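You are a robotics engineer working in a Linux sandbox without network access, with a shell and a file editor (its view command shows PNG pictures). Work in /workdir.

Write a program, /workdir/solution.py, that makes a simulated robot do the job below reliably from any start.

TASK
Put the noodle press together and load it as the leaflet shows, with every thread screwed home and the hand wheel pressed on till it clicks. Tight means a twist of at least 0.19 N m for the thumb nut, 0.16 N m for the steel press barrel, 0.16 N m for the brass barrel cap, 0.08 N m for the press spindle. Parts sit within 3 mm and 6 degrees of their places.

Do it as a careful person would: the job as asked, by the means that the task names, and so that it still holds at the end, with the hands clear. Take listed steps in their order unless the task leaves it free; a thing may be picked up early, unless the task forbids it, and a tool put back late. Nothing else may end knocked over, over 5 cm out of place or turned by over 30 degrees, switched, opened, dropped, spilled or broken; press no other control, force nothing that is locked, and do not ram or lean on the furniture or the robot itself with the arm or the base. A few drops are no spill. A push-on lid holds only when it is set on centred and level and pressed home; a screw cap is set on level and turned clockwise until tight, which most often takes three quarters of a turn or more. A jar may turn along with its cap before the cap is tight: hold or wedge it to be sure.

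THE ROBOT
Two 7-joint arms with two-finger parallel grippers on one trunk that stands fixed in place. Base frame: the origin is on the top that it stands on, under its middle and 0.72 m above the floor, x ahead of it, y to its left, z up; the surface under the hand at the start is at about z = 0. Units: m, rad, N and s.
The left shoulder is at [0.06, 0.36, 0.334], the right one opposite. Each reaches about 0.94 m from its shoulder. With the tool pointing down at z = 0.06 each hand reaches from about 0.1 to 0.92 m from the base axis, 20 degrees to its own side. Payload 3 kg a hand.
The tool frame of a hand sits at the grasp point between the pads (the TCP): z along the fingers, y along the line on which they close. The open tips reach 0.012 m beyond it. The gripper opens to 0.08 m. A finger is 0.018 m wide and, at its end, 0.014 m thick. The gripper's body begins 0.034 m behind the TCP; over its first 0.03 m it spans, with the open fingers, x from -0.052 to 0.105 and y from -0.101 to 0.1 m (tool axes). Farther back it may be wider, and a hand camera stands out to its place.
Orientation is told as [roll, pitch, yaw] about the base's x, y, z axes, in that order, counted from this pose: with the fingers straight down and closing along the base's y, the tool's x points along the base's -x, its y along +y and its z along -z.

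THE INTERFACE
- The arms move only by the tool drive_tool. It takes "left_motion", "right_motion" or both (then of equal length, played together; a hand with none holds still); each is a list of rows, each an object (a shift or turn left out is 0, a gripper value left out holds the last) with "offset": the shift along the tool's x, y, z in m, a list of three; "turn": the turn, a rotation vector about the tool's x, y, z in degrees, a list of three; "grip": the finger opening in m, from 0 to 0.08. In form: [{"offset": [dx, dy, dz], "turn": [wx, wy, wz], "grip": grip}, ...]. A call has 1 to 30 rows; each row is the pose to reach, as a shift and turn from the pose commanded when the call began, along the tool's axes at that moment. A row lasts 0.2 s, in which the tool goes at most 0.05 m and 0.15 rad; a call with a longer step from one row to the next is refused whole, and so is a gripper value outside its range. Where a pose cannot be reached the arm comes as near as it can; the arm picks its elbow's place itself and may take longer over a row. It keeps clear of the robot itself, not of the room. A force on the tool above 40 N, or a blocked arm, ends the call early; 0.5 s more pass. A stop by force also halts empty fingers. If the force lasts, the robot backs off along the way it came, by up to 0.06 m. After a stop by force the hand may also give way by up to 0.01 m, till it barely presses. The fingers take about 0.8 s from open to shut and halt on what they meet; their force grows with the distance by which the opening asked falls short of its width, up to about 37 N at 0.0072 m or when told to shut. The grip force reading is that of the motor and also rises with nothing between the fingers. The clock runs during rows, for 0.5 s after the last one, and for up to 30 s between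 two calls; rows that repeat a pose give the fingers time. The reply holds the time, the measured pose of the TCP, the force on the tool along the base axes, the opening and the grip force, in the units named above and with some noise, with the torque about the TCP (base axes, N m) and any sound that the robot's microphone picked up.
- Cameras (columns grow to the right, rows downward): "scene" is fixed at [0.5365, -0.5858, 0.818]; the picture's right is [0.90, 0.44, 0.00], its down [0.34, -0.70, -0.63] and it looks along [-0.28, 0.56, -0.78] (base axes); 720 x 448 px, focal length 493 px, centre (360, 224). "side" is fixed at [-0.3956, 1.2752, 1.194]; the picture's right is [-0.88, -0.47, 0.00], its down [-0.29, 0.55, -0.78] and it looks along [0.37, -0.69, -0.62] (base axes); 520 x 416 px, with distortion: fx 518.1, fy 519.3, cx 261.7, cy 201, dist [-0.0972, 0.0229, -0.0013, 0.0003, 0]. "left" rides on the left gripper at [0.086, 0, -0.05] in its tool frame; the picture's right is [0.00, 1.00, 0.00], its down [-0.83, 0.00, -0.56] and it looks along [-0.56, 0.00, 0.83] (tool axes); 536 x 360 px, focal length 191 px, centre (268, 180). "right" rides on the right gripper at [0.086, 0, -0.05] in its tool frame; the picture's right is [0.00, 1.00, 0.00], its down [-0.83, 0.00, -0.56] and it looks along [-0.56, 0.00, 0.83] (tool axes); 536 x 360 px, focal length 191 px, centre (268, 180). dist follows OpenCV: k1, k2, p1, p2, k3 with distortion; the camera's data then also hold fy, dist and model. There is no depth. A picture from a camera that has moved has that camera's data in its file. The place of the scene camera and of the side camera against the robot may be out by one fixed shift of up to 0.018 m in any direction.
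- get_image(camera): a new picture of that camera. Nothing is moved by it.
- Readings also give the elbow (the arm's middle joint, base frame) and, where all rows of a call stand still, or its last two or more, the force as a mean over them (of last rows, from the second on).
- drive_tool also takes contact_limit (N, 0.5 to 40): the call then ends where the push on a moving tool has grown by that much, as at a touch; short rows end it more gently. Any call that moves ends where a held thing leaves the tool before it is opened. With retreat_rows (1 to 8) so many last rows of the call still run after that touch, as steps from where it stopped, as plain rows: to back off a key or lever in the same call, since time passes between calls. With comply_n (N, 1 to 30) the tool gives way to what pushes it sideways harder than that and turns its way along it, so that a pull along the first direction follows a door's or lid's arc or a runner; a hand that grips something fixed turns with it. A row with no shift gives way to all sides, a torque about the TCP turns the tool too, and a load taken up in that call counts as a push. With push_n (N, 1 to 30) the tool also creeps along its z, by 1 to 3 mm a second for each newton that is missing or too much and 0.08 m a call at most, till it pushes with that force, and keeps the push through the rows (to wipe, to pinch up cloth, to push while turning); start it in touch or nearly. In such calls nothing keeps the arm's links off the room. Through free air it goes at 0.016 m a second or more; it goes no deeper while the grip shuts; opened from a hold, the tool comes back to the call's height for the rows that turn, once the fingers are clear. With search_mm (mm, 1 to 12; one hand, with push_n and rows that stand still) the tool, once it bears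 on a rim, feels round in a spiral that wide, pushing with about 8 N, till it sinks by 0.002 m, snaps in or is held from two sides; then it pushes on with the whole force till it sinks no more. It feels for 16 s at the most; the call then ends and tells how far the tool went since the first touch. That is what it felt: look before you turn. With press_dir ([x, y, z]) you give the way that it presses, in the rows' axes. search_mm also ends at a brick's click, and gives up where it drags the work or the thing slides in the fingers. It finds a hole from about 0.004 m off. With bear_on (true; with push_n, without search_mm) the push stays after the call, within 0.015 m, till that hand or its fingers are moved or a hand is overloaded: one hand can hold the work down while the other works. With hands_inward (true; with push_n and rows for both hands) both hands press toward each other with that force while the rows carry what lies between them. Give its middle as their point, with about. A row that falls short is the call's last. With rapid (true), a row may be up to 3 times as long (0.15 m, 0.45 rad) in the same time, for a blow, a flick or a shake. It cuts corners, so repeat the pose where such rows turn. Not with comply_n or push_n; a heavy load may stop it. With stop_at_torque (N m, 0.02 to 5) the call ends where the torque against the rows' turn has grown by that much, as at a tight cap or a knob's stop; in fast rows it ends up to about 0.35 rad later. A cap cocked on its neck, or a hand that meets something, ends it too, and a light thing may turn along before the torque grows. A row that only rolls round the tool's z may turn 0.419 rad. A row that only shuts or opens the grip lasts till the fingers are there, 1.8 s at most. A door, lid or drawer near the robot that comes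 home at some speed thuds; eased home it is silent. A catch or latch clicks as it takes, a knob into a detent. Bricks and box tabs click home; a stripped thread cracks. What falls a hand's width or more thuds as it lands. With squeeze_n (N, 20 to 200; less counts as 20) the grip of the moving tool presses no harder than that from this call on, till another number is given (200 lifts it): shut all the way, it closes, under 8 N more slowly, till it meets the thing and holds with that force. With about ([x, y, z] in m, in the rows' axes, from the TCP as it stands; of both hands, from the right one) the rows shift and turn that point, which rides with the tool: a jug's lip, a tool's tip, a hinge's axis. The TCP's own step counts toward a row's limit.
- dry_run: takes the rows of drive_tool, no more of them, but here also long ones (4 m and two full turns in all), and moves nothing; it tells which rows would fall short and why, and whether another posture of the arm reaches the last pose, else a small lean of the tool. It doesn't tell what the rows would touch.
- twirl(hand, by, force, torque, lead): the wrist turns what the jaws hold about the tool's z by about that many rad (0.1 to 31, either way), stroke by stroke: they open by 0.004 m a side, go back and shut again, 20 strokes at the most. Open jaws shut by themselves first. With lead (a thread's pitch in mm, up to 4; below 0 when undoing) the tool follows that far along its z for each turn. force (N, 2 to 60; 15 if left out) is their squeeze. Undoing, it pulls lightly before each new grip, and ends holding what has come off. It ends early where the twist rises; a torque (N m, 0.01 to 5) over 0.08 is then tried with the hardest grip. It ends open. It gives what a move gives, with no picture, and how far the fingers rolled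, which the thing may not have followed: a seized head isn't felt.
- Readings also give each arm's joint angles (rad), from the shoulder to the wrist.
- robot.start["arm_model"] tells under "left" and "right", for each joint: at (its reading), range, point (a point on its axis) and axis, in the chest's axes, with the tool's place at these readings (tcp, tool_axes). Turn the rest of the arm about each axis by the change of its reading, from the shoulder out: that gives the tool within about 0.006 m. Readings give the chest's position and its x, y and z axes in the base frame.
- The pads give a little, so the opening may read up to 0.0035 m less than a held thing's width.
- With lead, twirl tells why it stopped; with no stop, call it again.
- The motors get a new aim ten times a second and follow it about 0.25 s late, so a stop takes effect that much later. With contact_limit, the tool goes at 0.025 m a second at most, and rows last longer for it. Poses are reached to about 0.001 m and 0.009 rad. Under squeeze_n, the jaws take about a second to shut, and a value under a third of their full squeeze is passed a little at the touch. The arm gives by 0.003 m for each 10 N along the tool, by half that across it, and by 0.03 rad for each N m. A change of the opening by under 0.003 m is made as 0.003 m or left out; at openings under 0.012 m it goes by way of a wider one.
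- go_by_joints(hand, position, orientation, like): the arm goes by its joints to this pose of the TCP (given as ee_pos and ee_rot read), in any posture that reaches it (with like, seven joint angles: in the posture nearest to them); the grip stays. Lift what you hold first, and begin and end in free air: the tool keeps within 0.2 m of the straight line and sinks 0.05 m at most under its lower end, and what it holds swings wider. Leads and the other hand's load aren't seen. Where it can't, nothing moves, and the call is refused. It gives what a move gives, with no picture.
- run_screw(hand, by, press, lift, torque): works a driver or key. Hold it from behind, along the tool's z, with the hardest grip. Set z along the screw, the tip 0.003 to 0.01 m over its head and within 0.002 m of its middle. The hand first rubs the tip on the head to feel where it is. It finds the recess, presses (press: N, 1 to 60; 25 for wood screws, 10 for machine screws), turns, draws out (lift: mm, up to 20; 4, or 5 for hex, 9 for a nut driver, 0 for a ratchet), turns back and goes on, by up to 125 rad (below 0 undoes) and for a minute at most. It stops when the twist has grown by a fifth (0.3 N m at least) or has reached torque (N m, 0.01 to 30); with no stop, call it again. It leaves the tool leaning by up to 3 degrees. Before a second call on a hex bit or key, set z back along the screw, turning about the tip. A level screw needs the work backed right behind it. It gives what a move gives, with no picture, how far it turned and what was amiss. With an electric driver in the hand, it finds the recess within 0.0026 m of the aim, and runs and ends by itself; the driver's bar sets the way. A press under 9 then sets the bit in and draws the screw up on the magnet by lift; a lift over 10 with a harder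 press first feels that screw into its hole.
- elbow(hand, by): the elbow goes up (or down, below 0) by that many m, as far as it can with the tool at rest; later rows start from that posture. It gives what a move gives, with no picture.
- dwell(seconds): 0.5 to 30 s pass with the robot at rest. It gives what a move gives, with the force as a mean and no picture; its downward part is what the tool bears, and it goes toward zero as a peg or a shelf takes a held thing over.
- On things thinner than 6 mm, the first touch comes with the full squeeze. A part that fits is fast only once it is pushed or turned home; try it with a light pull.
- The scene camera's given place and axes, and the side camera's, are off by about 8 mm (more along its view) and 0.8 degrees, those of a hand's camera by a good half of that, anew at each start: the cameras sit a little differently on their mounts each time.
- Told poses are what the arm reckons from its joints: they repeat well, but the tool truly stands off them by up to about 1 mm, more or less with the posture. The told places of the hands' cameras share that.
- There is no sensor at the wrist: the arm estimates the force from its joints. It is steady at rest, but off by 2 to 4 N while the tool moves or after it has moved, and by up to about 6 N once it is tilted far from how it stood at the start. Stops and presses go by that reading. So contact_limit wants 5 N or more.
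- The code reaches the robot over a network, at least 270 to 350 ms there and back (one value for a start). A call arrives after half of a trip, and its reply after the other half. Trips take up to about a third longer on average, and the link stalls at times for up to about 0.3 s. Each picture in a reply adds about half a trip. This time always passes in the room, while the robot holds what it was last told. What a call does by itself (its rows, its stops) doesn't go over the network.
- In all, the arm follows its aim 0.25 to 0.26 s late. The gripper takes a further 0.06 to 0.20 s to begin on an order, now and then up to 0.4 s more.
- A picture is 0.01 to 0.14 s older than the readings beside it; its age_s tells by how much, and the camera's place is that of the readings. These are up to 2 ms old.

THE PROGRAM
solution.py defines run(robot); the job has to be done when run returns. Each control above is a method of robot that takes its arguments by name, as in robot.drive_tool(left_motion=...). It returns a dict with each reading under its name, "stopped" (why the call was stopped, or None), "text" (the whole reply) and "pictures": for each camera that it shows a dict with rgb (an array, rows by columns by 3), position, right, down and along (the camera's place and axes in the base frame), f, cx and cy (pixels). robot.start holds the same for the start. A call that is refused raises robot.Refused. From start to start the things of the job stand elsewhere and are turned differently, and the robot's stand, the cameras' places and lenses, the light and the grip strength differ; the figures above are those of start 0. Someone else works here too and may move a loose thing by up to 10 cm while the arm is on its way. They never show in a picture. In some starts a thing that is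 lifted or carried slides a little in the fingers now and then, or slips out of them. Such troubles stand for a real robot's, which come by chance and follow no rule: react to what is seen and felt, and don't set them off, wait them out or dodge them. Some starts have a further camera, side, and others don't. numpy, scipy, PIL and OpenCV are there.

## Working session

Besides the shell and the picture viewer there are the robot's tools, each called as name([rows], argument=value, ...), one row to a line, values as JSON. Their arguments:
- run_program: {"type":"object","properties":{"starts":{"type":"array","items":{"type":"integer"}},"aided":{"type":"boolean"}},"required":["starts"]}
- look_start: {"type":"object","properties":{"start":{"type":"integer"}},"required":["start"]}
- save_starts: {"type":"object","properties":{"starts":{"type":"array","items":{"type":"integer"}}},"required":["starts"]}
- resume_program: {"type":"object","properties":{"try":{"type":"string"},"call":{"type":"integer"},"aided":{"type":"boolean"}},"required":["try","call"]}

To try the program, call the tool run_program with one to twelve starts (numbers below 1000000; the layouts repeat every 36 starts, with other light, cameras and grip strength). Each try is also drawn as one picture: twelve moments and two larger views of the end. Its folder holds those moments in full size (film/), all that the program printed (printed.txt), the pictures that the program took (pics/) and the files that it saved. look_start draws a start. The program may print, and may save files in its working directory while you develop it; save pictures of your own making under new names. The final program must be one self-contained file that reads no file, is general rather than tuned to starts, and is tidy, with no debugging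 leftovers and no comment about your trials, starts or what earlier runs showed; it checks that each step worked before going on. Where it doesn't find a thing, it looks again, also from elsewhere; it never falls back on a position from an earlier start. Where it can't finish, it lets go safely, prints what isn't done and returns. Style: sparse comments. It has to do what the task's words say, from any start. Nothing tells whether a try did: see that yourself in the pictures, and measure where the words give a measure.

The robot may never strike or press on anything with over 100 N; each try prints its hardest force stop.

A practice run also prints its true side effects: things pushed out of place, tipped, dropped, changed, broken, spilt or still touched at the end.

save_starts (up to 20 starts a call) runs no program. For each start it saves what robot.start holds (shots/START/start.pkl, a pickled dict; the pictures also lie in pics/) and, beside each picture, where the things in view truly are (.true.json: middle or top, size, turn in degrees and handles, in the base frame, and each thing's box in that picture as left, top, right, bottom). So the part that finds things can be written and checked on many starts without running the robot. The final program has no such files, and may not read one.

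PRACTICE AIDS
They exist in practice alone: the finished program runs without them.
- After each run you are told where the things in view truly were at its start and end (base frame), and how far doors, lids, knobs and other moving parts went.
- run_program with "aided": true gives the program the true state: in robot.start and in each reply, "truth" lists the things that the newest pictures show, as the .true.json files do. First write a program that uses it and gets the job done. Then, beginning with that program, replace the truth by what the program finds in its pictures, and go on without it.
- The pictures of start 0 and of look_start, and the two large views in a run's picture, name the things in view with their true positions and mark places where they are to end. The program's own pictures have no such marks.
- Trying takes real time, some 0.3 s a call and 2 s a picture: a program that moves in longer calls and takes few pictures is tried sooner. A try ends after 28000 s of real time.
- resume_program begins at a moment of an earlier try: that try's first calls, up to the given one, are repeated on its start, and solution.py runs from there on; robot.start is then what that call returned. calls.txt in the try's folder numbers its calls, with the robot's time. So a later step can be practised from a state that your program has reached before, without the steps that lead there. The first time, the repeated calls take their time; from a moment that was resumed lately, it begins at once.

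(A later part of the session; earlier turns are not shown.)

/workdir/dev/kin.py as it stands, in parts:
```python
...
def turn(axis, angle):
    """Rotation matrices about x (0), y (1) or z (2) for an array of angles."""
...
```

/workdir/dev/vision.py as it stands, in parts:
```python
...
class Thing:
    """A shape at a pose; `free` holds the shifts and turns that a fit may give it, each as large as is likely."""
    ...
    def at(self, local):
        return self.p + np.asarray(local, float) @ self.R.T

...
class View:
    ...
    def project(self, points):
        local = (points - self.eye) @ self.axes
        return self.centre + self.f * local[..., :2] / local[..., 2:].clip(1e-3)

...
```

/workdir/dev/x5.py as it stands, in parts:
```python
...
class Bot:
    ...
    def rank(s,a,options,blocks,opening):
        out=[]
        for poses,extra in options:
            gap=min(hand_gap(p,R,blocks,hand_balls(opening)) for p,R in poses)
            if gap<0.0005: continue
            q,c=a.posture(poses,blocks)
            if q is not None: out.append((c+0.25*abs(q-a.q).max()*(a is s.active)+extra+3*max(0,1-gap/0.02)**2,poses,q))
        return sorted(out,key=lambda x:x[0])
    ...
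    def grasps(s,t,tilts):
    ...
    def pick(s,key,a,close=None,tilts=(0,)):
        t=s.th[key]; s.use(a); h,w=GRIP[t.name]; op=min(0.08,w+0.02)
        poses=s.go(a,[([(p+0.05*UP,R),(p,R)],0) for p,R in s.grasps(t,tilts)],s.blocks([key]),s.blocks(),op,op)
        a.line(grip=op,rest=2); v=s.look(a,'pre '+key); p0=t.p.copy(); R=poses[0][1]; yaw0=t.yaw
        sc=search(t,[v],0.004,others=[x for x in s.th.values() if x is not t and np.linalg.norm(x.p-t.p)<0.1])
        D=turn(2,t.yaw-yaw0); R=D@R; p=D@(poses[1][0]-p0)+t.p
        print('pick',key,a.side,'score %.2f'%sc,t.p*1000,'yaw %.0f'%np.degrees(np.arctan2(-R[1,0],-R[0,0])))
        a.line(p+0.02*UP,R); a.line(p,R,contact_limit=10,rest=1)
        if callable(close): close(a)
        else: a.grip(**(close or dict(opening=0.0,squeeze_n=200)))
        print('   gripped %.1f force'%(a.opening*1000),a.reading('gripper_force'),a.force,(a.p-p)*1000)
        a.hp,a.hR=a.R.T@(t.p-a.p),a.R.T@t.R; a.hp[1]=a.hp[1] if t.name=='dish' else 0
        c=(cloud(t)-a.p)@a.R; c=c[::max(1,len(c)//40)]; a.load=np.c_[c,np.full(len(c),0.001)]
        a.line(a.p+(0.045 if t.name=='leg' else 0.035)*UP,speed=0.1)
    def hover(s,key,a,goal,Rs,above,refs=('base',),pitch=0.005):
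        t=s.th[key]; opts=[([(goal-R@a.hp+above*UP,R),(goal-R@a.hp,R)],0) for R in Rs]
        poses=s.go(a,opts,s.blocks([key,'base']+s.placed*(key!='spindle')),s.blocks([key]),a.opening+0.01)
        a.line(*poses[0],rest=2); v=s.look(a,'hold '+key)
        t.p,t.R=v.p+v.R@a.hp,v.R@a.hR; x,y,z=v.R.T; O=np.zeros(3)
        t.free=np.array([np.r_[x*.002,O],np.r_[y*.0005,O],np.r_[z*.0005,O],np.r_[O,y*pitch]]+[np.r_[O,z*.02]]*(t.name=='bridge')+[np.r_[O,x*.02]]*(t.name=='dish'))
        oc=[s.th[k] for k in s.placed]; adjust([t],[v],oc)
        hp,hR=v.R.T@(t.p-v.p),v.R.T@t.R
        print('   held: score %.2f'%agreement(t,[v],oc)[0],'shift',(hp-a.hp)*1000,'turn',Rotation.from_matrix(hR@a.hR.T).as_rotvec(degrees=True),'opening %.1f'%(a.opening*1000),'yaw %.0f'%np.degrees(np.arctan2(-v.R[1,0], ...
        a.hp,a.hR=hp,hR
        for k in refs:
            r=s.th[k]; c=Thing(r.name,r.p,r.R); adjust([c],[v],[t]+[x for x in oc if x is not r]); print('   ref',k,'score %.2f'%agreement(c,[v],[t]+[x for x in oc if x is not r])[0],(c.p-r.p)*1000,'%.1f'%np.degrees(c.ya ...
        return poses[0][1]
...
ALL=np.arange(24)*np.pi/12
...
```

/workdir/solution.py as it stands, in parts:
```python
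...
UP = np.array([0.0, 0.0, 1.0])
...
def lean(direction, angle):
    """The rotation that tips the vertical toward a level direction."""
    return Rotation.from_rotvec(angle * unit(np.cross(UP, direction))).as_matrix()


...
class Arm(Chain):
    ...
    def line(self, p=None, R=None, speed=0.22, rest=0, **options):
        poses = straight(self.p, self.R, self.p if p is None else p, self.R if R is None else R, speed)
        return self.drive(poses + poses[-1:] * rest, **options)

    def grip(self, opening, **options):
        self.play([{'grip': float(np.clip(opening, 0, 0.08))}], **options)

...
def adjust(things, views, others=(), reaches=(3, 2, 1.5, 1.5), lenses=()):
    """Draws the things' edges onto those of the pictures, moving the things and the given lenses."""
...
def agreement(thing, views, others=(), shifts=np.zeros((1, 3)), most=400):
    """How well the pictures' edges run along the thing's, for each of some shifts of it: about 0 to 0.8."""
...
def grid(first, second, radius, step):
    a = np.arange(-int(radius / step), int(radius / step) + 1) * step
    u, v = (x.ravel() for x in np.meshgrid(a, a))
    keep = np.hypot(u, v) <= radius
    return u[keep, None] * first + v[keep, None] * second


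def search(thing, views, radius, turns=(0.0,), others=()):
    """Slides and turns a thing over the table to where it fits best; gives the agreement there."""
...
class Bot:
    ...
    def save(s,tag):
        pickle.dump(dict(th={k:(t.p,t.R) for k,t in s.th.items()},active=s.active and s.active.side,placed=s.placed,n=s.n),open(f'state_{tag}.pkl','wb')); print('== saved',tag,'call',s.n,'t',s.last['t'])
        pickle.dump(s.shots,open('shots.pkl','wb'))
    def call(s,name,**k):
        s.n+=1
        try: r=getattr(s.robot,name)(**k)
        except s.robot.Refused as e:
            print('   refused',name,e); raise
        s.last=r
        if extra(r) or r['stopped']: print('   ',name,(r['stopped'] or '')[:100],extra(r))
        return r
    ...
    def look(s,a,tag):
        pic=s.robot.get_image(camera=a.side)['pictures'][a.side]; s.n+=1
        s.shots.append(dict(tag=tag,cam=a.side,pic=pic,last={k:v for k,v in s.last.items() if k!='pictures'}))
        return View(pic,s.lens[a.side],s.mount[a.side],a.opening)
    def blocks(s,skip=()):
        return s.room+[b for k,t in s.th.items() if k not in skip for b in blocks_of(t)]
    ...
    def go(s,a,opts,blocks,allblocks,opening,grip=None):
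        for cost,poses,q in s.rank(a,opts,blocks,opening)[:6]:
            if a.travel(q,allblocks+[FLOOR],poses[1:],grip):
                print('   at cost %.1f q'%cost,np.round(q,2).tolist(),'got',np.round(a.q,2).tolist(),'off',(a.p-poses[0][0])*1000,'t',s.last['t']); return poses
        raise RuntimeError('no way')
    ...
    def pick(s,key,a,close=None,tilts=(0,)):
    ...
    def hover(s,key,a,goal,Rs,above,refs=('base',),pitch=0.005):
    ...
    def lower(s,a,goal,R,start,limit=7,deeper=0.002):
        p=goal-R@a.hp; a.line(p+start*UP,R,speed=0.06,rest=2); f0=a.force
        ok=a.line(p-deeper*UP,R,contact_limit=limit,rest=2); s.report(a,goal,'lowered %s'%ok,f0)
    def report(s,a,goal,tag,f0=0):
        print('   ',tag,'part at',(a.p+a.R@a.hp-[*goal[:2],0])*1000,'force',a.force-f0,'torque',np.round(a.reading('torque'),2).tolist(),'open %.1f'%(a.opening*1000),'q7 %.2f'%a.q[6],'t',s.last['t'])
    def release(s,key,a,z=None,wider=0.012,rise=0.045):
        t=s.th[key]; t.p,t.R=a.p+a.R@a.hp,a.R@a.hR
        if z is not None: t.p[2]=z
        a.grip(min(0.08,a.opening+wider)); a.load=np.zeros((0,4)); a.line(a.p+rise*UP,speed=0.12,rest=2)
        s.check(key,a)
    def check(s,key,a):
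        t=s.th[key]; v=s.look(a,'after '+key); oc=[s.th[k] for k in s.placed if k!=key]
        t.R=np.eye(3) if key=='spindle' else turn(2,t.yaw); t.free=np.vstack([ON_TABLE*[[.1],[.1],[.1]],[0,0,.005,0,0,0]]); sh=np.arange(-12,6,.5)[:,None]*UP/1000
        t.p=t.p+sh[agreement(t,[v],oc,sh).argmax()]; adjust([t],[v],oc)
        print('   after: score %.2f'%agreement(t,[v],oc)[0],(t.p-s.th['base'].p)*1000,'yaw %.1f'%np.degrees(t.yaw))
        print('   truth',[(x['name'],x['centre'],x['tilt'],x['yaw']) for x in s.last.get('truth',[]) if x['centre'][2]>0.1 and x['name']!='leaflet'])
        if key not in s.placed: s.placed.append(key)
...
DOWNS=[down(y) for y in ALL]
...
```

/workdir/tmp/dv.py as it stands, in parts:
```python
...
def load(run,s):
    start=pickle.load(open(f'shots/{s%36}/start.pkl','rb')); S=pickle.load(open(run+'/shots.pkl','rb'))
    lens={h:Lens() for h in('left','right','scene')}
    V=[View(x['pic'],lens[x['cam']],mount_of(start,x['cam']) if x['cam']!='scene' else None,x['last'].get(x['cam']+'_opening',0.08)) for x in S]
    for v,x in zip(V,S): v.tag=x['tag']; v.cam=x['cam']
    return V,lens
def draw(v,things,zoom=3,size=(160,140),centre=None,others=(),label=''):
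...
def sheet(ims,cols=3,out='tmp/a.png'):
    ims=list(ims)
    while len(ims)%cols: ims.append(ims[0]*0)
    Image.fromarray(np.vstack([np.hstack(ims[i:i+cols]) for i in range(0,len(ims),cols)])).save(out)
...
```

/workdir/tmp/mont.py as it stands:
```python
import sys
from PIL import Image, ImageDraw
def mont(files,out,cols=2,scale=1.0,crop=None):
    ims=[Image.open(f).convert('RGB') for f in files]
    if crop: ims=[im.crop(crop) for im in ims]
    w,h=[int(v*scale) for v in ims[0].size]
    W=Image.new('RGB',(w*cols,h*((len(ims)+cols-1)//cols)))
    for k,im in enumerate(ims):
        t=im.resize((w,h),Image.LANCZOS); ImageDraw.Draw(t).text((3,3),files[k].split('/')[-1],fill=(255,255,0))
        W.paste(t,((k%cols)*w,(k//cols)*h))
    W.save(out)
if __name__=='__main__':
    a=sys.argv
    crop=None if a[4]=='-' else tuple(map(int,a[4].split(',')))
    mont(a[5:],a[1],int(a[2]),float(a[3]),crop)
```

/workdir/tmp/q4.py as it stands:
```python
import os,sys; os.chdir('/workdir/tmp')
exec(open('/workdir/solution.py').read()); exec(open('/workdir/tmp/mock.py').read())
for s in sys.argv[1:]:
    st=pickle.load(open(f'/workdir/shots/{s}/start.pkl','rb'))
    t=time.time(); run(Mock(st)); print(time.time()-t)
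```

resume_program(try="013_start0", call=284, aided=true)

```text
start 0: the program ran to its end; ended at 1006 s after 49 calls; force stops 1, the hardest at 44 N; side effects: none; picture: runs/014_start0/film.png
truly, at the start (base frame, m): press leg middle [0.416, 0.234, 0.048], turned -91.0 degrees; press leg middle [0.415, 0.184, 0.048], turned -91.0 degrees; green catch dish middle [0.257, 0.207, 0.011], turned 97.0 degrees; blue press bridge middle [0.131, 0.044, 0.01], turned 65.0 degrees; pierced brass die middle [0.132, 0.192, 0.004], turned -177.0 degrees; red seal ring middle [0.177, -0.137, 0.004], turned 112.0 degrees; rice dough plug middle [0.09, -0.206, 0.017], turned -176.0 degrees; wooden piston middle [0.411, -0.071, 0.011], turned 120.0 degrees; thumb nut middle [0.377, 0.338, 0.008], turned -34.0 degrees; thumb nut middle [0.353, 0.281, 0.008], turned -72.0 degrees; steel press barrel middle [0.35, -0.34, 0.032], turned -34.0 degrees; brass barrel cap middle [0.285, -0.158, 0.013], turned 107.0 degrees; press spindle middle [0.221, 0.336, 0.011], turned -13.0 degrees; black hand wheel middle [0.41, -0.235, 0.009], turned -149.0 degrees; leaflet middle [0.61, 0.027, 0.121], turned -87.0 degrees; pan support middle [0.357, 0.463, 0.048], turned 0.0 degrees
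truly, at the end (base frame, m): press leg middle [0.315, 0.118, 0.053], turned -92.0 degrees; press leg middle [0.315, -0.018, 0.053], turned -92.0 degrees; green catch dish middle [0.257, 0.207, 0.011], turned 97.0 degrees; blue press bridge middle [0.316, 0.051, 0.084], turned 90.0 degrees; red seal ring middle [0.178, -0.138, 0.004], turned 108.0 degrees; rice dough plug middle [0.315, 0.05, 0.109], turned 154.0 degrees; thumb nut middle [0.315, -0.018, 0.091], turned -110.0 degrees; thumb nut middle [0.315, 0.118, 0.091], turned -55.0 degrees; steel press barrel middle [0.316, 0.051, 0.118], turned -93.0 degrees; brass barrel cap middle [0.316, 0.051, 0.153], turned 152.0 degrees; press spindle middle [0.316, 0.051, 0.19], turned 103.0 degrees; black hand wheel middle [0.41, -0.235, 0.009], turned -149.0 degrees; leg rack middle [0.415, 0.184, 0.011], turned -91.0 degrees; pan support middle [0.357, 0.551, 0.048], turned 0.0 degrees; burner frame middle [0.326, 0.72, 0.023], turned -90.0 degrees; pan support middle [0.357, 0.507, 0.048], turned 0.0 degrees
   at cost 1.1 q [0.03, 0.07, 0.13, 2.94, -0.05, 0.94, 0.0] got [0.88, 0.09, -0.68, 2.93, 0.04, 0.94, -0.08] off [-0.   0.2  0.5] t 934.4
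pick spindle left score 0.28 [250.  330.6   5.2] yaw -12
   gripped 24.1 force 36.7 [-1.1  0.5  8.3] [0.7 0.3 1.1]
   at cost 2.3 q [1.69, 0.71, -0.54, 2.02, -1.32, 0.36, -0.8] got [1.44, 0.64, -0.26, 2.0, -1.48, 0.51, -0.76] off [ 0.6  0.1 -0.3] t 954.4
== saved relay call 306 t 959.5
   at cost 0.8 q [0.33, 0.28, 0.02, 2.54, 0.43, 1.03, 0.2] got [0.18, 0.28, 0.17, 2.54, 0.38, 1.02, 0.25] off [2.1 1.2 1.9] t 976.2
pick spindle right score 0.16 [ 289.2 -198.1    5. ] yaw -9
    drive_tool stopped in row 2 (right hand): the force on the tool changed by as much as was asked; the commanded  []
   gripped 23.8 force 37.1 [0.9 0.4 0.4] [0.3 0.2 2.1]
   at cost 1.0 q [0.97, 0.33, 0.05, 1.84, -0.03, 1.62, -3.15] got [0.23, 0.5, 0.9, 1.83, -0.29, 1.67, -2.91] off [-0.4  0.4 -0.5] t 995.3
   held: score 0.01 shift [-0.9 -0.1  0. ] turn [ 0.  -0.2  0. ] opening 23.5 yaw -120
   ref cap score 0.58 [ 0.4 -0.7  0. ] 0.0
    drive_tool stopped in row 1 (right hand): the force on the tool changed by as much as was asked; the commanded  []
    lowered False part at [ -0.6   0.3 164.2] force [0.6 0.1 1.9] torque [-0.09, 0.24, 0.29] open 23.5 q7 -2.89 t 1001.0
== saved spindle_in call 328 t 1001.0
   after: score 0.39 [  0.7   0.  160.7] yaw -0.0
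   truth [('rice dough plug', [0.315, 0.05, 0.109], 0, 154.0), ('wooden piston', [0.315, 0.05, 0.137], 0, 117.0), ('steel press barrel', [0.316, 0.051, 0.118], 0, -93.0), ('brass barrel cap', [0.316, 0.051, 0.153], 0, 152.0), ('press spindle', [0.316, 0.051, 0.19], 0, 103.0)]
== saved spindle call 333 t 1005.3
```

```bash
cd /workdir; cat > tmp/r5.py <<'EOF'
exec(open('/workdir/tmp/dv.py').read())
V,lens=load('runs/014_start0',0)
print([v.tag for v in V])
sheet([draw(v,[],2,(260,200),(268,130),label=v.tag) for v in V[:6]],3)
EOF
python3 tmp/r5.py
```

```text
['pre spindle', 'pre spindle', 'hold spindle', 'again', 'in', 'in2', 'after spindle']
```

View /workdir/tmp/a.png

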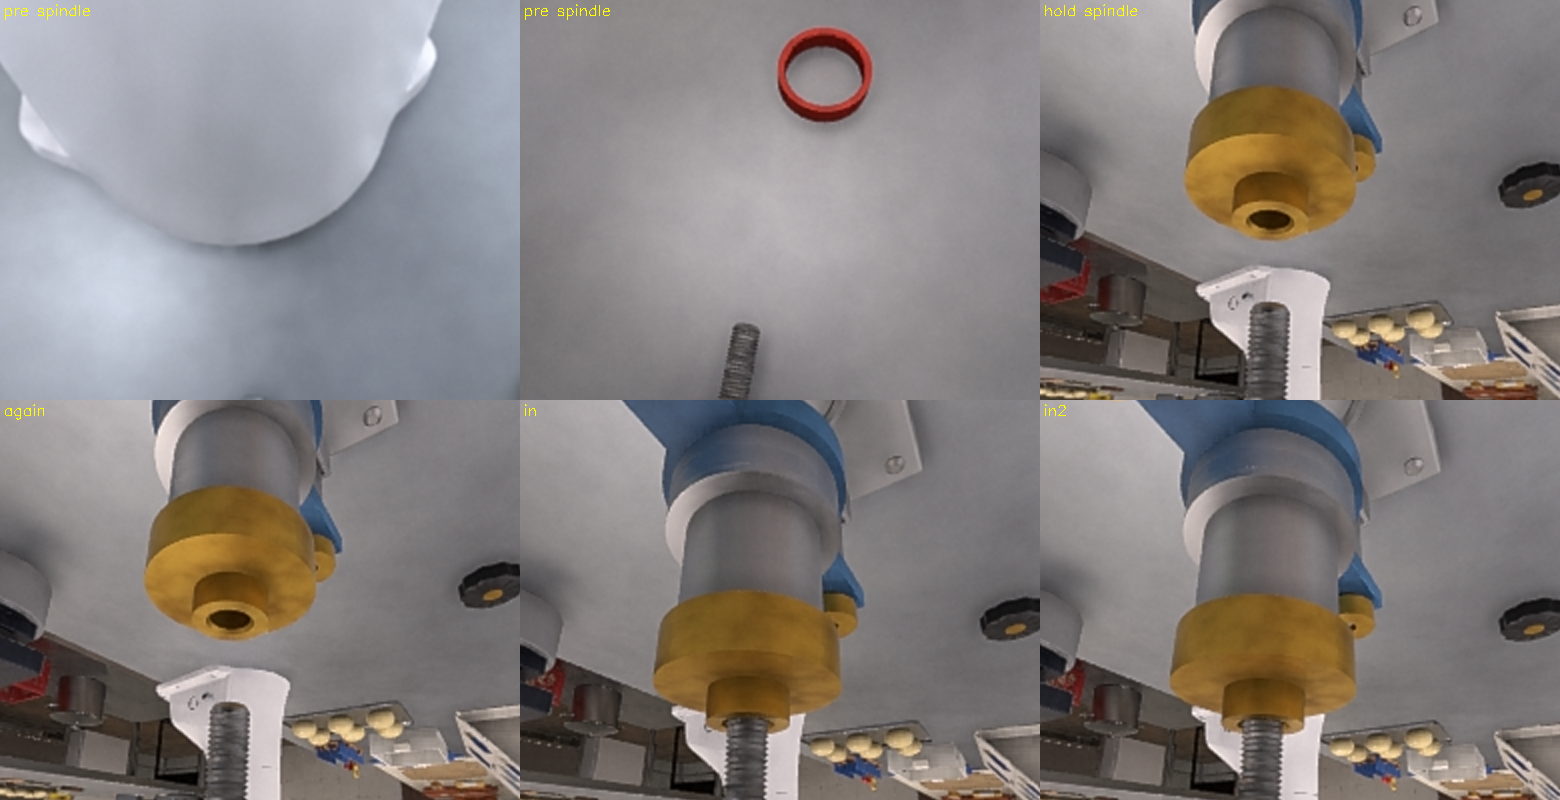

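```bash
cd /workdir; cat > dev/x5run.py <<'EOF'
def run(robot):
    b=Bot(robot,'/workdir/runs/014_start0/state_spindle.pkl'); L,Rr=b.arms; B=b.th['base']; b.n=333; a=Rr
    k='spindle'; t=b.th[k]; t.p=np.r_[b.th['cap'].p[:2],0.1605]; t.R=np.eye(3); p=t.p+0.046*UP
    p,R=b.go(a,[([(p+0.04*UP,R),(p,R)],0) for R in DOWNS],b.blocks([k]),b.blocks(),0.045,0.045)[1]
    a.line(rest=2); b.check(k,a); a.line(p,R,speed=0.06,rest=2); b.look(a,'at spindle'); a.hp=np.array([0,0,0.046]); g=t.p.copy()
    for i in range(8):
        r=b.call('twirl',hand=a.side,by=31,force=12,torque=0.13,lead=2.0); b.report(a,g,'twirl')
        z=a.p[2]; a.grip(0.045); a.line(a.p+0.03*UP,rest=2); t.p[2]=z-0.046; b.check(k,a)
        if r['stopped']: break
        a.line(np.r_[p[:2],t.p[2]+0.046],speed=0.06)
    b.save('spindle_home'); z=t.p[2]
    k='wheel'; b.pick(k,a); g=np.r_[p[:2],z+0.0478]; R=b.hover(k,a,g,DOWNS,0.035,refs=('cap','spindle'))
    b.lower(a,g,R,0.016,5); b.look(a,'wheel on'); b.save('wheel_on')
    for n in (8,15,22,30):
        r=b.call('drive_tool',right_motion=[{}]*10,push_n=n); b.report(a,g,'push %d'%n); print(r['text'][-300:].split('chest')[0][-100:])
    b.look(a,'pressed'); b.release(k,a); b.save(k)
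EOF
cat dev/{kin,motion,vision,shapes,x5,x5run}.py > solution.py;  python3 tmp/q4.py 0 2>&1 | tail -5
```

```text
   after: score 0.00 [  0.2   0.1 182.3] yaw 30.0
   truth []
== saved wheel call 369 t 43.6
0.5801370143890381
```

resume_program(try="014_start0", call=333, aided=true)

```text
start 0: the program ran to its end; ended at 1069 s after 39 calls; force stops 0; side effects: none; picture: runs/015_start0/film.png
truly, at the start (base frame, m): press leg middle [0.416, 0.234, 0.048], turned -91.0 degrees; press leg middle [0.415, 0.184, 0.048], turned -91.0 degrees; green catch dish middle [0.257, 0.207, 0.011], turned 97.0 degrees; blue press bridge middle [0.131, 0.044, 0.01], turned 65.0 degrees; pierced brass die middle [0.132, 0.192, 0.004], turned -177.0 degrees; red seal ring middle [0.177, -0.137, 0.004], turned 112.0 degrees; rice dough plug middle [0.09, -0.206, 0.017], turned -176.0 degrees; wooden piston middle [0.411, -0.071, 0.011], turned 120.0 degrees; thumb nut middle [0.377, 0.338, 0.008], turned -34.0 degrees; thumb nut middle [0.353, 0.281, 0.008], turned -72.0 degrees; steel press barrel middle [0.35, -0.34, 0.032], turned -34.0 degrees; brass barrel cap middle [0.285, -0.158, 0.013], turned 107.0 degrees; press spindle middle [0.221, 0.336, 0.011], turned -13.0 degrees; black hand wheel middle [0.41, -0.235, 0.009], turned -149.0 degrees; leaflet middle [0.61, 0.027, 0.121], turned -87.0 degrees; pan support middle [0.357, 0.463, 0.048], turned 0.0 degrees
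truly, at the end (base frame, m): press leg middle [0.315, -0.018, 0.053], turned -92.0 degrees; green catch dish middle [0.257, 0.207, 0.011], turned 97.0 degrees; blue press bridge middle [0.316, 0.051, 0.084], turned 90.0 degrees; red seal ring middle [0.178, -0.138, 0.004], turned 108.0 degrees; thumb nut middle [0.315, -0.018, 0.091], turned -110.0 degrees; thumb nut middle [0.315, 0.118, 0.091], turned -55.0 degrees; steel press barrel middle [0.316, 0.051, 0.118], turned -94.0 degrees; brass barrel cap middle [0.316, 0.051, 0.153], turned 152.0 degrees; press spindle middle [0.229, 0.083, 0.011], turned -48.0 degrees; black hand wheel middle [0.317, 0.05, 0.175], turned -119.0 degrees; leg rack middle [0.415, 0.184, 0.011], turned -91.0 degrees; pan support middle [0.357, 0.551, 0.048], turned 0.0 degrees; burner frame middle [0.326, 0.72, 0.023], turned -90.0 degrees; pan support middle [0.357, 0.507, 0.048], turned 0.0 degrees; leaflet middle [0.589, 0.72, 0.121], turned -90.0 degrees; air sleeve middle [0.27, 0.555, 0.018], turned 90.0 degrees
.09, 0.69, 2.39, 0.07, 0.83, -0.35] off [0.1 0.4 0.1] t 1017.3
   after: score 0.08 [  0.5  -0.2 154. ] yaw -0.0
   truth [('steel press barrel', [0.316, 0.051, 0.118], 0, -93.0), ('brass barrel cap', [0.316, 0.051, 0.153], 0, 152.0)]
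    twirl the jaws are shut, and hold nothing ['fingers rolled: 0.0', 'strokes: 0']
    twirl part at [ -0.6   0.2 160. ] force [0.1 0.5 2.2] torque [-0.14, 0.0, 0.06] open 0.0 q7 -0.30 t 1025.5
   after: score 0.07 [  0.6   0.1 151. ] yaw 0.0
   truth [('steel press barrel', [0.316, 0.051, 0.118], 0, -93.0), ('brass barrel cap', [0.316, 0.051, 0.153], 0, 152.0)]
== saved spindle_home call 346 t 1028.3
   at cost 0.3 q [0.35, 0.16, -0.01, 2.8, 0.01, 0.19, -0.45] got [0.05, 0.16, 0.24, 2.79, -0.22, 0.2, -0.28] off [ 0.3 -0.4  0. ] t 1034.9
pick wheel right score 0.50 [ 411.4 -235.7    0. ] yaw 45
   gripped 51.9 force 37.2 [ 0.4 -0.8  0.8] [ 0.2 -0.5  0.4]
   at cost 0.4 q [1.0, -0.08, 0.01, 2.39, 0.0, 0.83, -0.3] got [0.42, -0.09, 0.59, 2.39, 0.07, 0.83, -0.35] off [0.6 0.4 0.1] t 1047.5
   held: score 0.35 shift [-0.6 -0.5  0. ] turn [-0.  -0.1  0. ] opening 51.9 yaw 75
   ref cap score 0.57 [-0.1 -0.5  0. ] 0.0
   ref spindle score 0.05 [0.2 1.3 0. ] -0.0
    lowered True part at [  0.1   0.1 196.5] force [ 0.5 -0.6 -0.7] torque [0.07, 0.0, 0.11] open 51.9 q7 -0.30 t 1053.0
== saved wheel_on call 364 t 1053.0
    push 8 part at [  0.1  -0.2 175.4] force [-0.8  0.2  0.2] torque [-0.12, -0.11, 0.04] open 51.9 q7 -0.27 t 1056.2
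ght_elbow: [0.115, -0.2848, 0.647]
right joints allow a turn about the tool's z of: [2.269, -3.316]

    push 15 part at [ -0.    0.2 165.8] force [-1.7 -4.6 16.2] torque [-0.1, 0.12, 0.05] open 51.9 q7 -0.26 t 1059.0
ht_elbow: [0.1219, -0.282, 0.6451]
right joints allow a turn about the tool's z of: [2.269, -4.014]

    push 22 part at [  0.8   0.6 165.8] force [-1.1 -6.1 20.1] torque [0.0, 0.07, 0.09] open 51.9 q7 -0.26 t 1061.8
ght_elbow: [0.123, -0.282, 0.6449]
right joints allow a turn about the tool's z of: [2.269, -4.014]

    push 30 part at [  1.4   0.8 165.9] force [ -1.8 -10.6  31.6] torque [-0.11, 0.34, 0.11] open 51.9 q7 -0.27 t 1064.7
ght_elbow: [0.123, -0.282, 0.6449]
right joints allow a turn about the tool's z of: [2.269, -4.014]

   after: score 0.34 [  1.3   0.4 165.7] yaw 30.7
   truth [('steel press barrel', [0.316, 0.051, 0.118], 0, -94.0), ('brass barrel cap', [0.316, 0.051, 0.153], 0, 152.0), ('black hand wheel', [0.317, 0.05, 0.175], 0, -119.0)]
== saved wheel call 372 t 1068.6
```

```bash
cd /workdir; sed -n 325,342p runs/015_start0/calls.txt | awk '{printf "%s | ", $0}'; echo; sed -n 325,342p runs/014_start0/calls.txt | awk '{printf "%s | ", $0}'; echo; head -12 runs/015_start0/printed.txt | cut -c1-250; ls runs/015_start0/film runs/015_start0/pics
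```

```text
325 998.1 s get_image | 326 998.6 s get_image | 327 1000.6 s drive_tool | 328 1002.0 s drive_tool | 329 1002.4 s get_image | 330 1003.8 s drive_tool | 331 1004.0 s get_image | 332 1006.2 s drive_tool | 333 1006.5 s get_image | 334 1007.1 s dry_run | 335 1008.9 s drive_tool | 336 1013.7 s drive_tool | 337 1016.1 s drive_tool | 338 1017.3 s drive_tool | 339 1018.7 s drive_tool | 340 1019.0 s get_image | 341 1021.2 s drive_tool | 342 1021.5 s get_image | 
325 997.0 s get_image | 326 997.5 s get_image | 327 999.5 s drive_tool | 328 1001.0 s drive_tool | 329 1001.5 s get_image | 330 1002.8 s drive_tool | 331 1003.1 s get_image | 332 1005.3 s drive_tool | 333 1005.6 s get_image | 
   at cost 1.6 q [0.41, -0.09, 0.6, 2.4, 0.07, 0.82, -0.35] got [0.32, -0.09, 0.69, 2.39, 0.07, 0.83, -0.35] off [0.1 0.4 0.1] t 1017.3
   after: score 0.08 [  0.5  -0.2 154. ] yaw -0.0
   truth [('steel press barrel', [0.316, 0.051, 0.118], 0, -93.0), ('brass barrel cap', [0.316, 0.051, 0.153], 0, 152.0)]
    twirl the jaws are shut, and hold nothing ['fingers rolled: 0.0', 'strokes: 0']
    twirl part at [ -0.6   0.2 160. ] force [0.1 0.5 2.2] torque [-0.14, 0.0, 0.06] open 0.0 q7 -0.30 t 1025.5
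   after: score 0.07 [  0.6   0.1 151. ] yaw 0.0
   truth [('steel press barrel', [0.316, 0.051, 0.118], 0, -93.0), ('brass barrel cap', [0.316, 0.051, 0.153], 0, 152.0)]
== saved spindle_home call 346 t 1028.3
   at cost 0.3 q [0.35, 0.16, -0.01, 2.8, 0.01, 0.19, -0.45] got [0.05, 0.16, 0.24, 2.79, -0.22, 0.2, -0.28] off [ 0.3 -0.4  0. ] t 1034.9
pick wheel right score 0.50 [ 411.4 -235.7    0. ] yaw 45
   gripped 51.9 force 37.2 [ 0.4 -0.8  0.8] [ 0.2 -0.5  0.4]
   at cost 0.4 q [1.0, -0.08, 0.01, 2.39, 0.0, 0.83, -0.3] got [0.42, -0.09, 0.59, 2.39, 0.07, 0.83, -0.35] off [0.6 0.4 0.1] t 1047.5
runs/015_start0/film:
00_921s.png
01_921s.png
02_971s.png
03_971s.png
04_971s.png
05_971s.png
06_1026s.png
07_1026s.png
08_1026s.png
09_1026s.png
10_1069s.png
11_1069s.png

runs/015_start0/pics:
379_right.json
379_right.png
386_right.json
386_right.png
388_right.json
388_right.png
393_right.json
393_right.png
399_right.json
399_right.png
408_right.json
408_right.png
411_right.json
411_right.png
416_right.json
416_right.png
419_right.json
419_right.png
```

View /workdir/runs/015_start0/film.png

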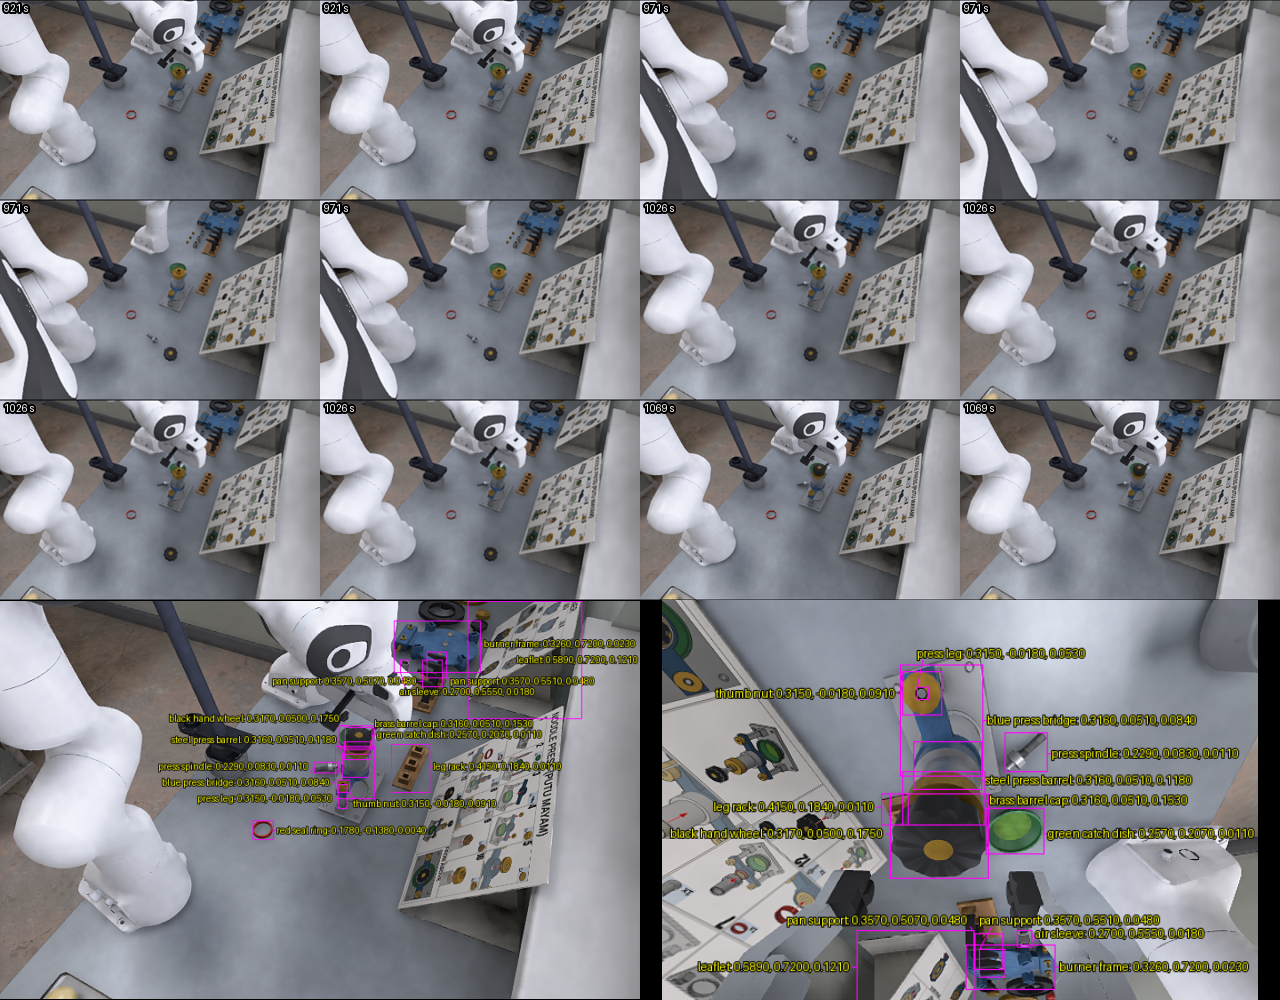

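```bash
cd /workdir; ls runs/014_start0/pics | grep png | tail -2; python3 tmp/mont.py tmp/a.png 2 1.3 - $(ls runs/014_start0/pics/*.png | tail -1) runs/015_start0/pics/379_right.png
```

```text
376_right.png
378_right.png
```

View /workdir/tmp/a.png

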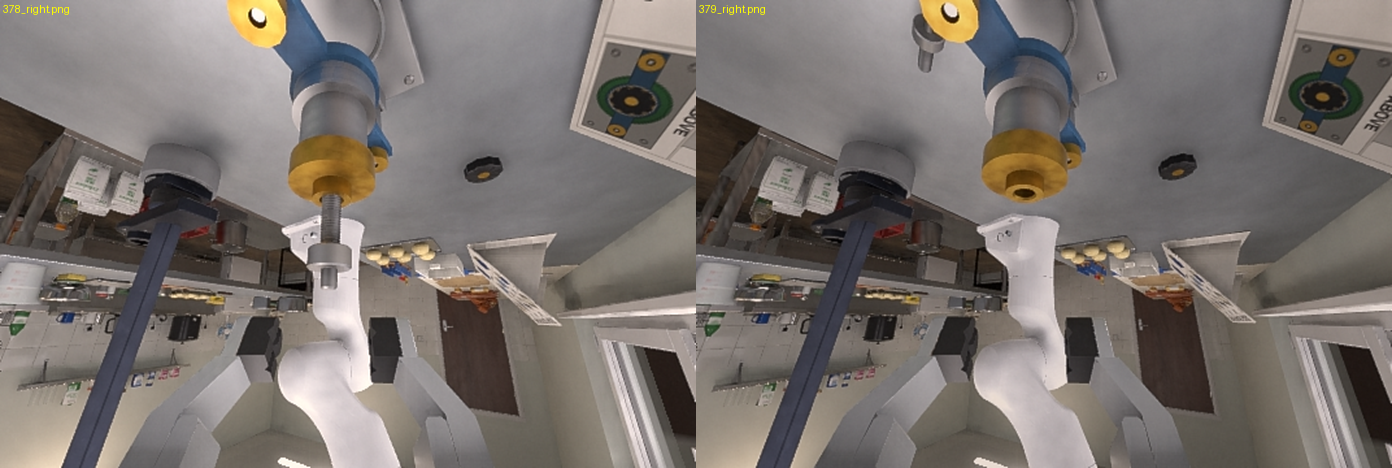

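```bash
cd /workdir; cat > tmp/r5.py <<'EOF'
exec(open('/workdir/tmp/dv.py').read())
V,lens=load('runs/014_start0',0)
lens['right'].error=np.array([8.51,.09,.33,10.94,6.39,-8.09,-4.5])/1000; lens['left'].error=np.array([.52,3.12,8.63,-.37,-.58,3.92,-4.7])/1000
ims=[]
t=Thing('spindle',[.250,.3306,.0052],turn(2,np.radians(168))@turn(1,np.radians(80)))
ims.append(draw(V[0],[t],4,(130,130),V[0].project(t.at([0,0,.03]))))
d=pickle.load(open('runs/014_start0/state_relay.pkl','rb')); t=Thing('spindle',*d['th']['spindle']); print(t.p,t.axis)
ims.append(draw(V[1],[t],4,(130,130),V[1].project(t.at([0,0,.03]))))
d=pickle.load(open('runs/014_start0/state_spindle_in.pkl','rb')); t=Thing('spindle',*d['th']['spindle']); print(t.p,t.axis)
ims.append(draw(V[2],[t],4,(130,130),V[2].project(t.at([0,0,.03]))))
t=Thing('spindle',[.3165,.0505,.1605])
ims.append(draw(V[6],[t],4,(130,130),V[6].project(t.at([0,0,.03]))))
ims.append(draw(V[2],[],4,(130,130),(268,260)))
ims.append(draw(V[5],[t],4,(130,130),V[5].project(t.at([0,0,.03]))))
sheet(ims,3)
EOF
python3 tmp/r5.py
```

```text
[ 0.29 -0.19  0.  ] [ 0.96 -0.21  0.18]
[0.32 0.05 0.2 ] [0.01 0.   1.  ]
```

View /workdir/tmp/a.png

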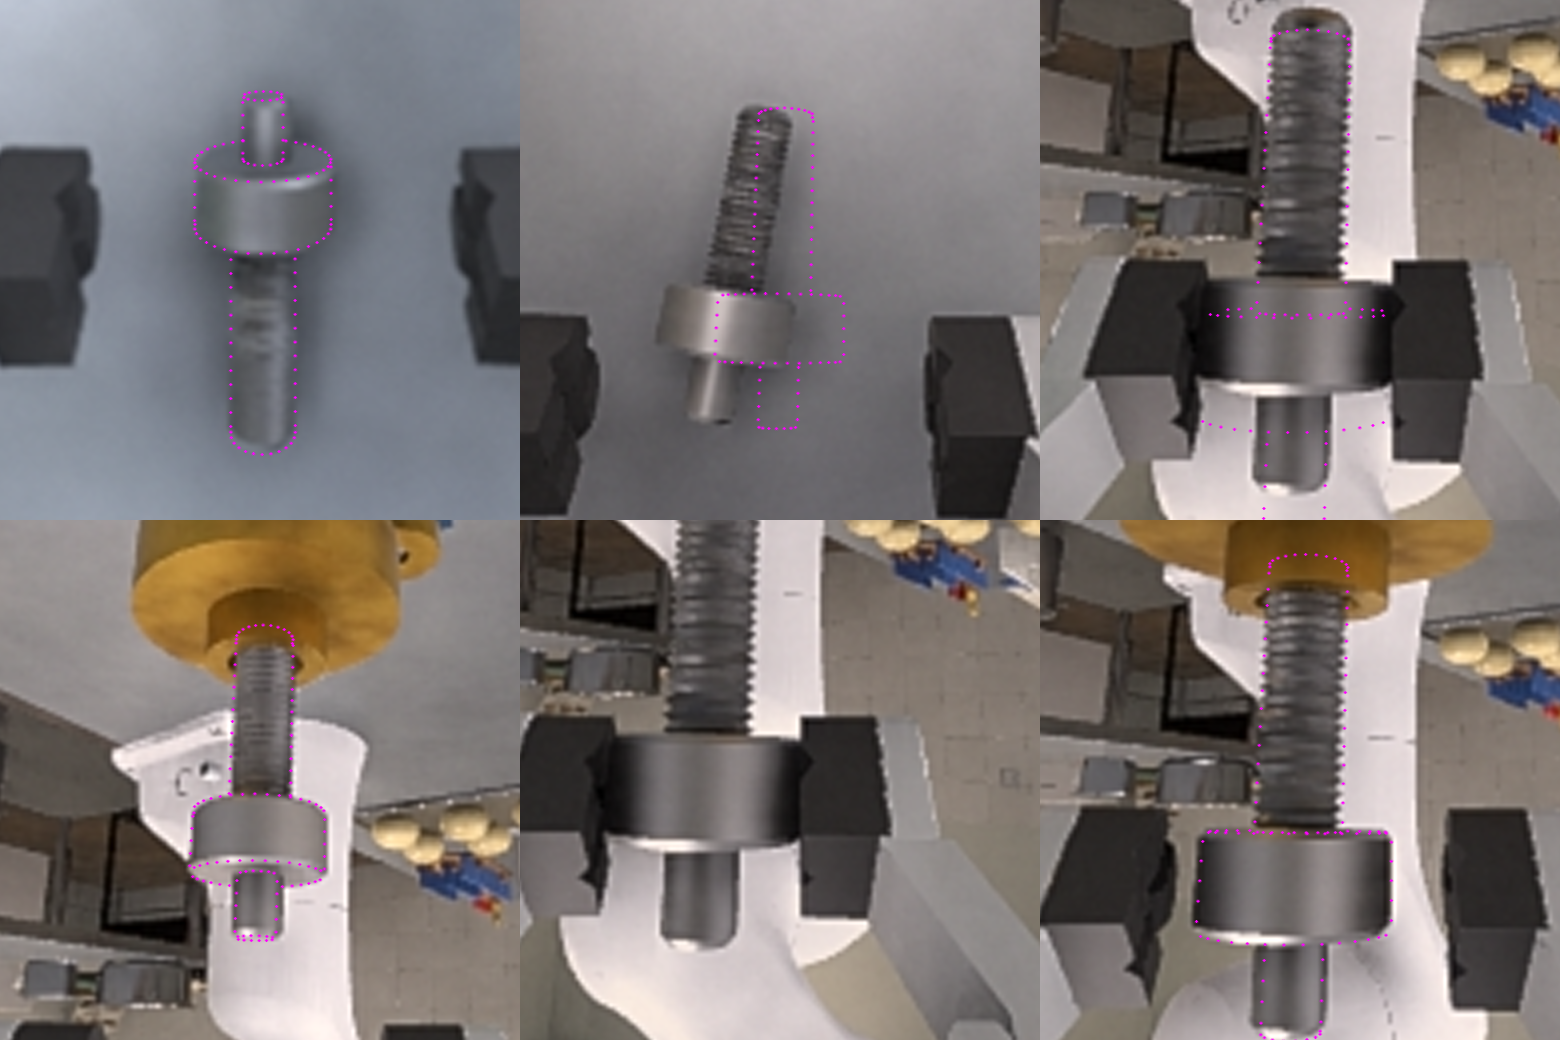

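```bash
cd /workdir; python3 - <<'EOF'
s=open('dev/x5.py').read()
s=s.replace("sc=search(t,[v],0.004,others=","sc=search(t,[v],0.012 if key=='spindle' else 0.004,np.arange(-.4,.41,.05) if key=='spindle' else (0,),others=")
s=s.replace("oc=[s.th[k] for k in s.placed]; adjust([t],[v],oc)","oc=[s.th[k] for k in s.placed]; sh=grid(x,z,0.003,0.0005); t.p=t.p+sh[agreement(t,[v],oc,sh).argmax()]*(key=='spindle'); adjust([t],[v],oc)")
open('dev/x5.py','w').write(s)
EOF
cat > dev/x5run.py <<'EOF'
def upright(a,yaws=ALL):
    return [turn(2,y)@a.hR.T for y in yaws]
def run(robot):
    b=Bot(robot,'/workdir/runs/013_start0/state_cap.pkl'); L,Rr=b.arms; B=b.th['base']; b.n=284
    k='spindle'; t=b.th[k]; a=L; b.pick(k,a,tilts=(-0.7,-0.75,-0.8)); z=a.p[2]-0.035; opts=[]; bl=b.blocks([k])
    for xy in ((0.3,-0.12),(0.2,0.0),(0.33,-0.2),(0.2,0.1)):
        for y in ALL:
            p=np.r_[xy,z]; R=turn(2,y)@a.R; c=Thing(k,p+R@a.hp,R@a.hR); second=b.rank(Rr,[([(p2+.05*UP,R2),(p2,R2)],0) for p2,R2 in b.grasps(c,(0.75,))],bl,0.045)
            if second: opts.append(([(p+0.04*UP,R),(p,R)],second[0][0]))
    p,R=b.go(a,opts,bl,bl,0.04)[1]; a.line(p+0.005*UP,R); a.line(p,R,contact_limit=6,rest=1)
    t.p,t.R=a.p+a.R@a.hp,a.R@a.hR; a.grip(0.045); a.load=np.zeros((0,4)); a.line(a.p+0.05*UP); b.save('relay')
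    a=Rr; b.pick(k,a,tilts=(0.75,)); g=b.th['cap'].at([0,0,0.0203]); g[:2]=B.p[:2]
    R=b.hover(k,a,g,upright(a),0.035,refs=('cap',),pitch=0.03)
    ax=R@a.hR[:,2]; R=lean(ax*[-1,-1,0],np.arccos(ax[2]))@R if ax[2]<0.99999 else R
    c=Thing('cap',b.th['cap'].p); v=b.look(a,'again'); adjust([c],[v],[t]); g[:2]=c.p[:2]
    b.lower(a,g,R,0.010,5,0.003); b.look(a,'in')
    r=b.call('drive_tool',right_motion=[{}]*3,push_n=6,search_mm=3,press_dir=list(a.R.T@-UP)); b.report(a,g,'search'); b.save('spindle_in')
    a.grip(a.opening+0.012); b.look(a,'in2'); t.p,t.R=a.p+a.R@a.hp,a.R@a.hR; a.load=np.zeros((0,4)); a.line(a.p-0.05*a.R[:,2],speed=0.08,rest=2); b.check(k,a); b.save(k)
    t.p=np.r_[c.p[:2],0.1605]; t.R=np.eye(3); p=t.p+0.046*UP
    p,R=b.go(a,[([(p+0.04*UP,R),(p,R)],0) for R in DOWNS],b.blocks([k]),b.blocks(),0.045,0.045)[1]
    a.line(rest=2); b.check(k,a); a.line(p,R,speed=0.06,rest=2); b.look(a,'at spindle'); a.hp=np.array([0,0,0.046]); g=t.p.copy()
    for i in range(8):
        r=b.call('twirl',hand=a.side,by=31,force=12,torque=0.13,lead=2.0); b.report(a,g,'twirl')
        z=a.p[2]; a.grip(0.045); a.line(a.p+0.03*UP,rest=2); t.p[2]=z-0.046; b.check(k,a)
        if r['stopped']: break
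        a.line(np.r_[p[:2],t.p[2]+0.046],speed=0.06)
    b.save('spindle_home'); z=t.p[2]
    k='wheel'; b.pick(k,a); g=np.r_[p[:2],z+0.0478]; R=b.hover(k,a,g,DOWNS,0.035,refs=('cap','spindle'))
    b.lower(a,g,R,0.016,5); b.look(a,'wheel on'); b.save('wheel_on')
    for n in (8,15,22,30):
        r=b.call('drive_tool',right_motion=[{}]*10,push_n=n); b.report(a,g,'push %d'%n)
    b.look(a,'pressed'); b.release(k,a); b.save(k)
EOF
cat dev/{kin,motion,vision,shapes,x5,x5run}.py > solution.py;  python3 tmp/q4.py 0 2>&1 | tail -5
```

```text
    push 30 part at [  0.    0.  194.3] force [0. 0. 0.] torque [0.0, 0.0, 0.0] open 24.0 q7 -0.30 t 125.09999999999997
   after: score 0.00 [  0.2   0.1 182.3] yaw 90.0
   truth []
== saved wheel call 374 t 127.79999999999997
2.2312302589416504
```

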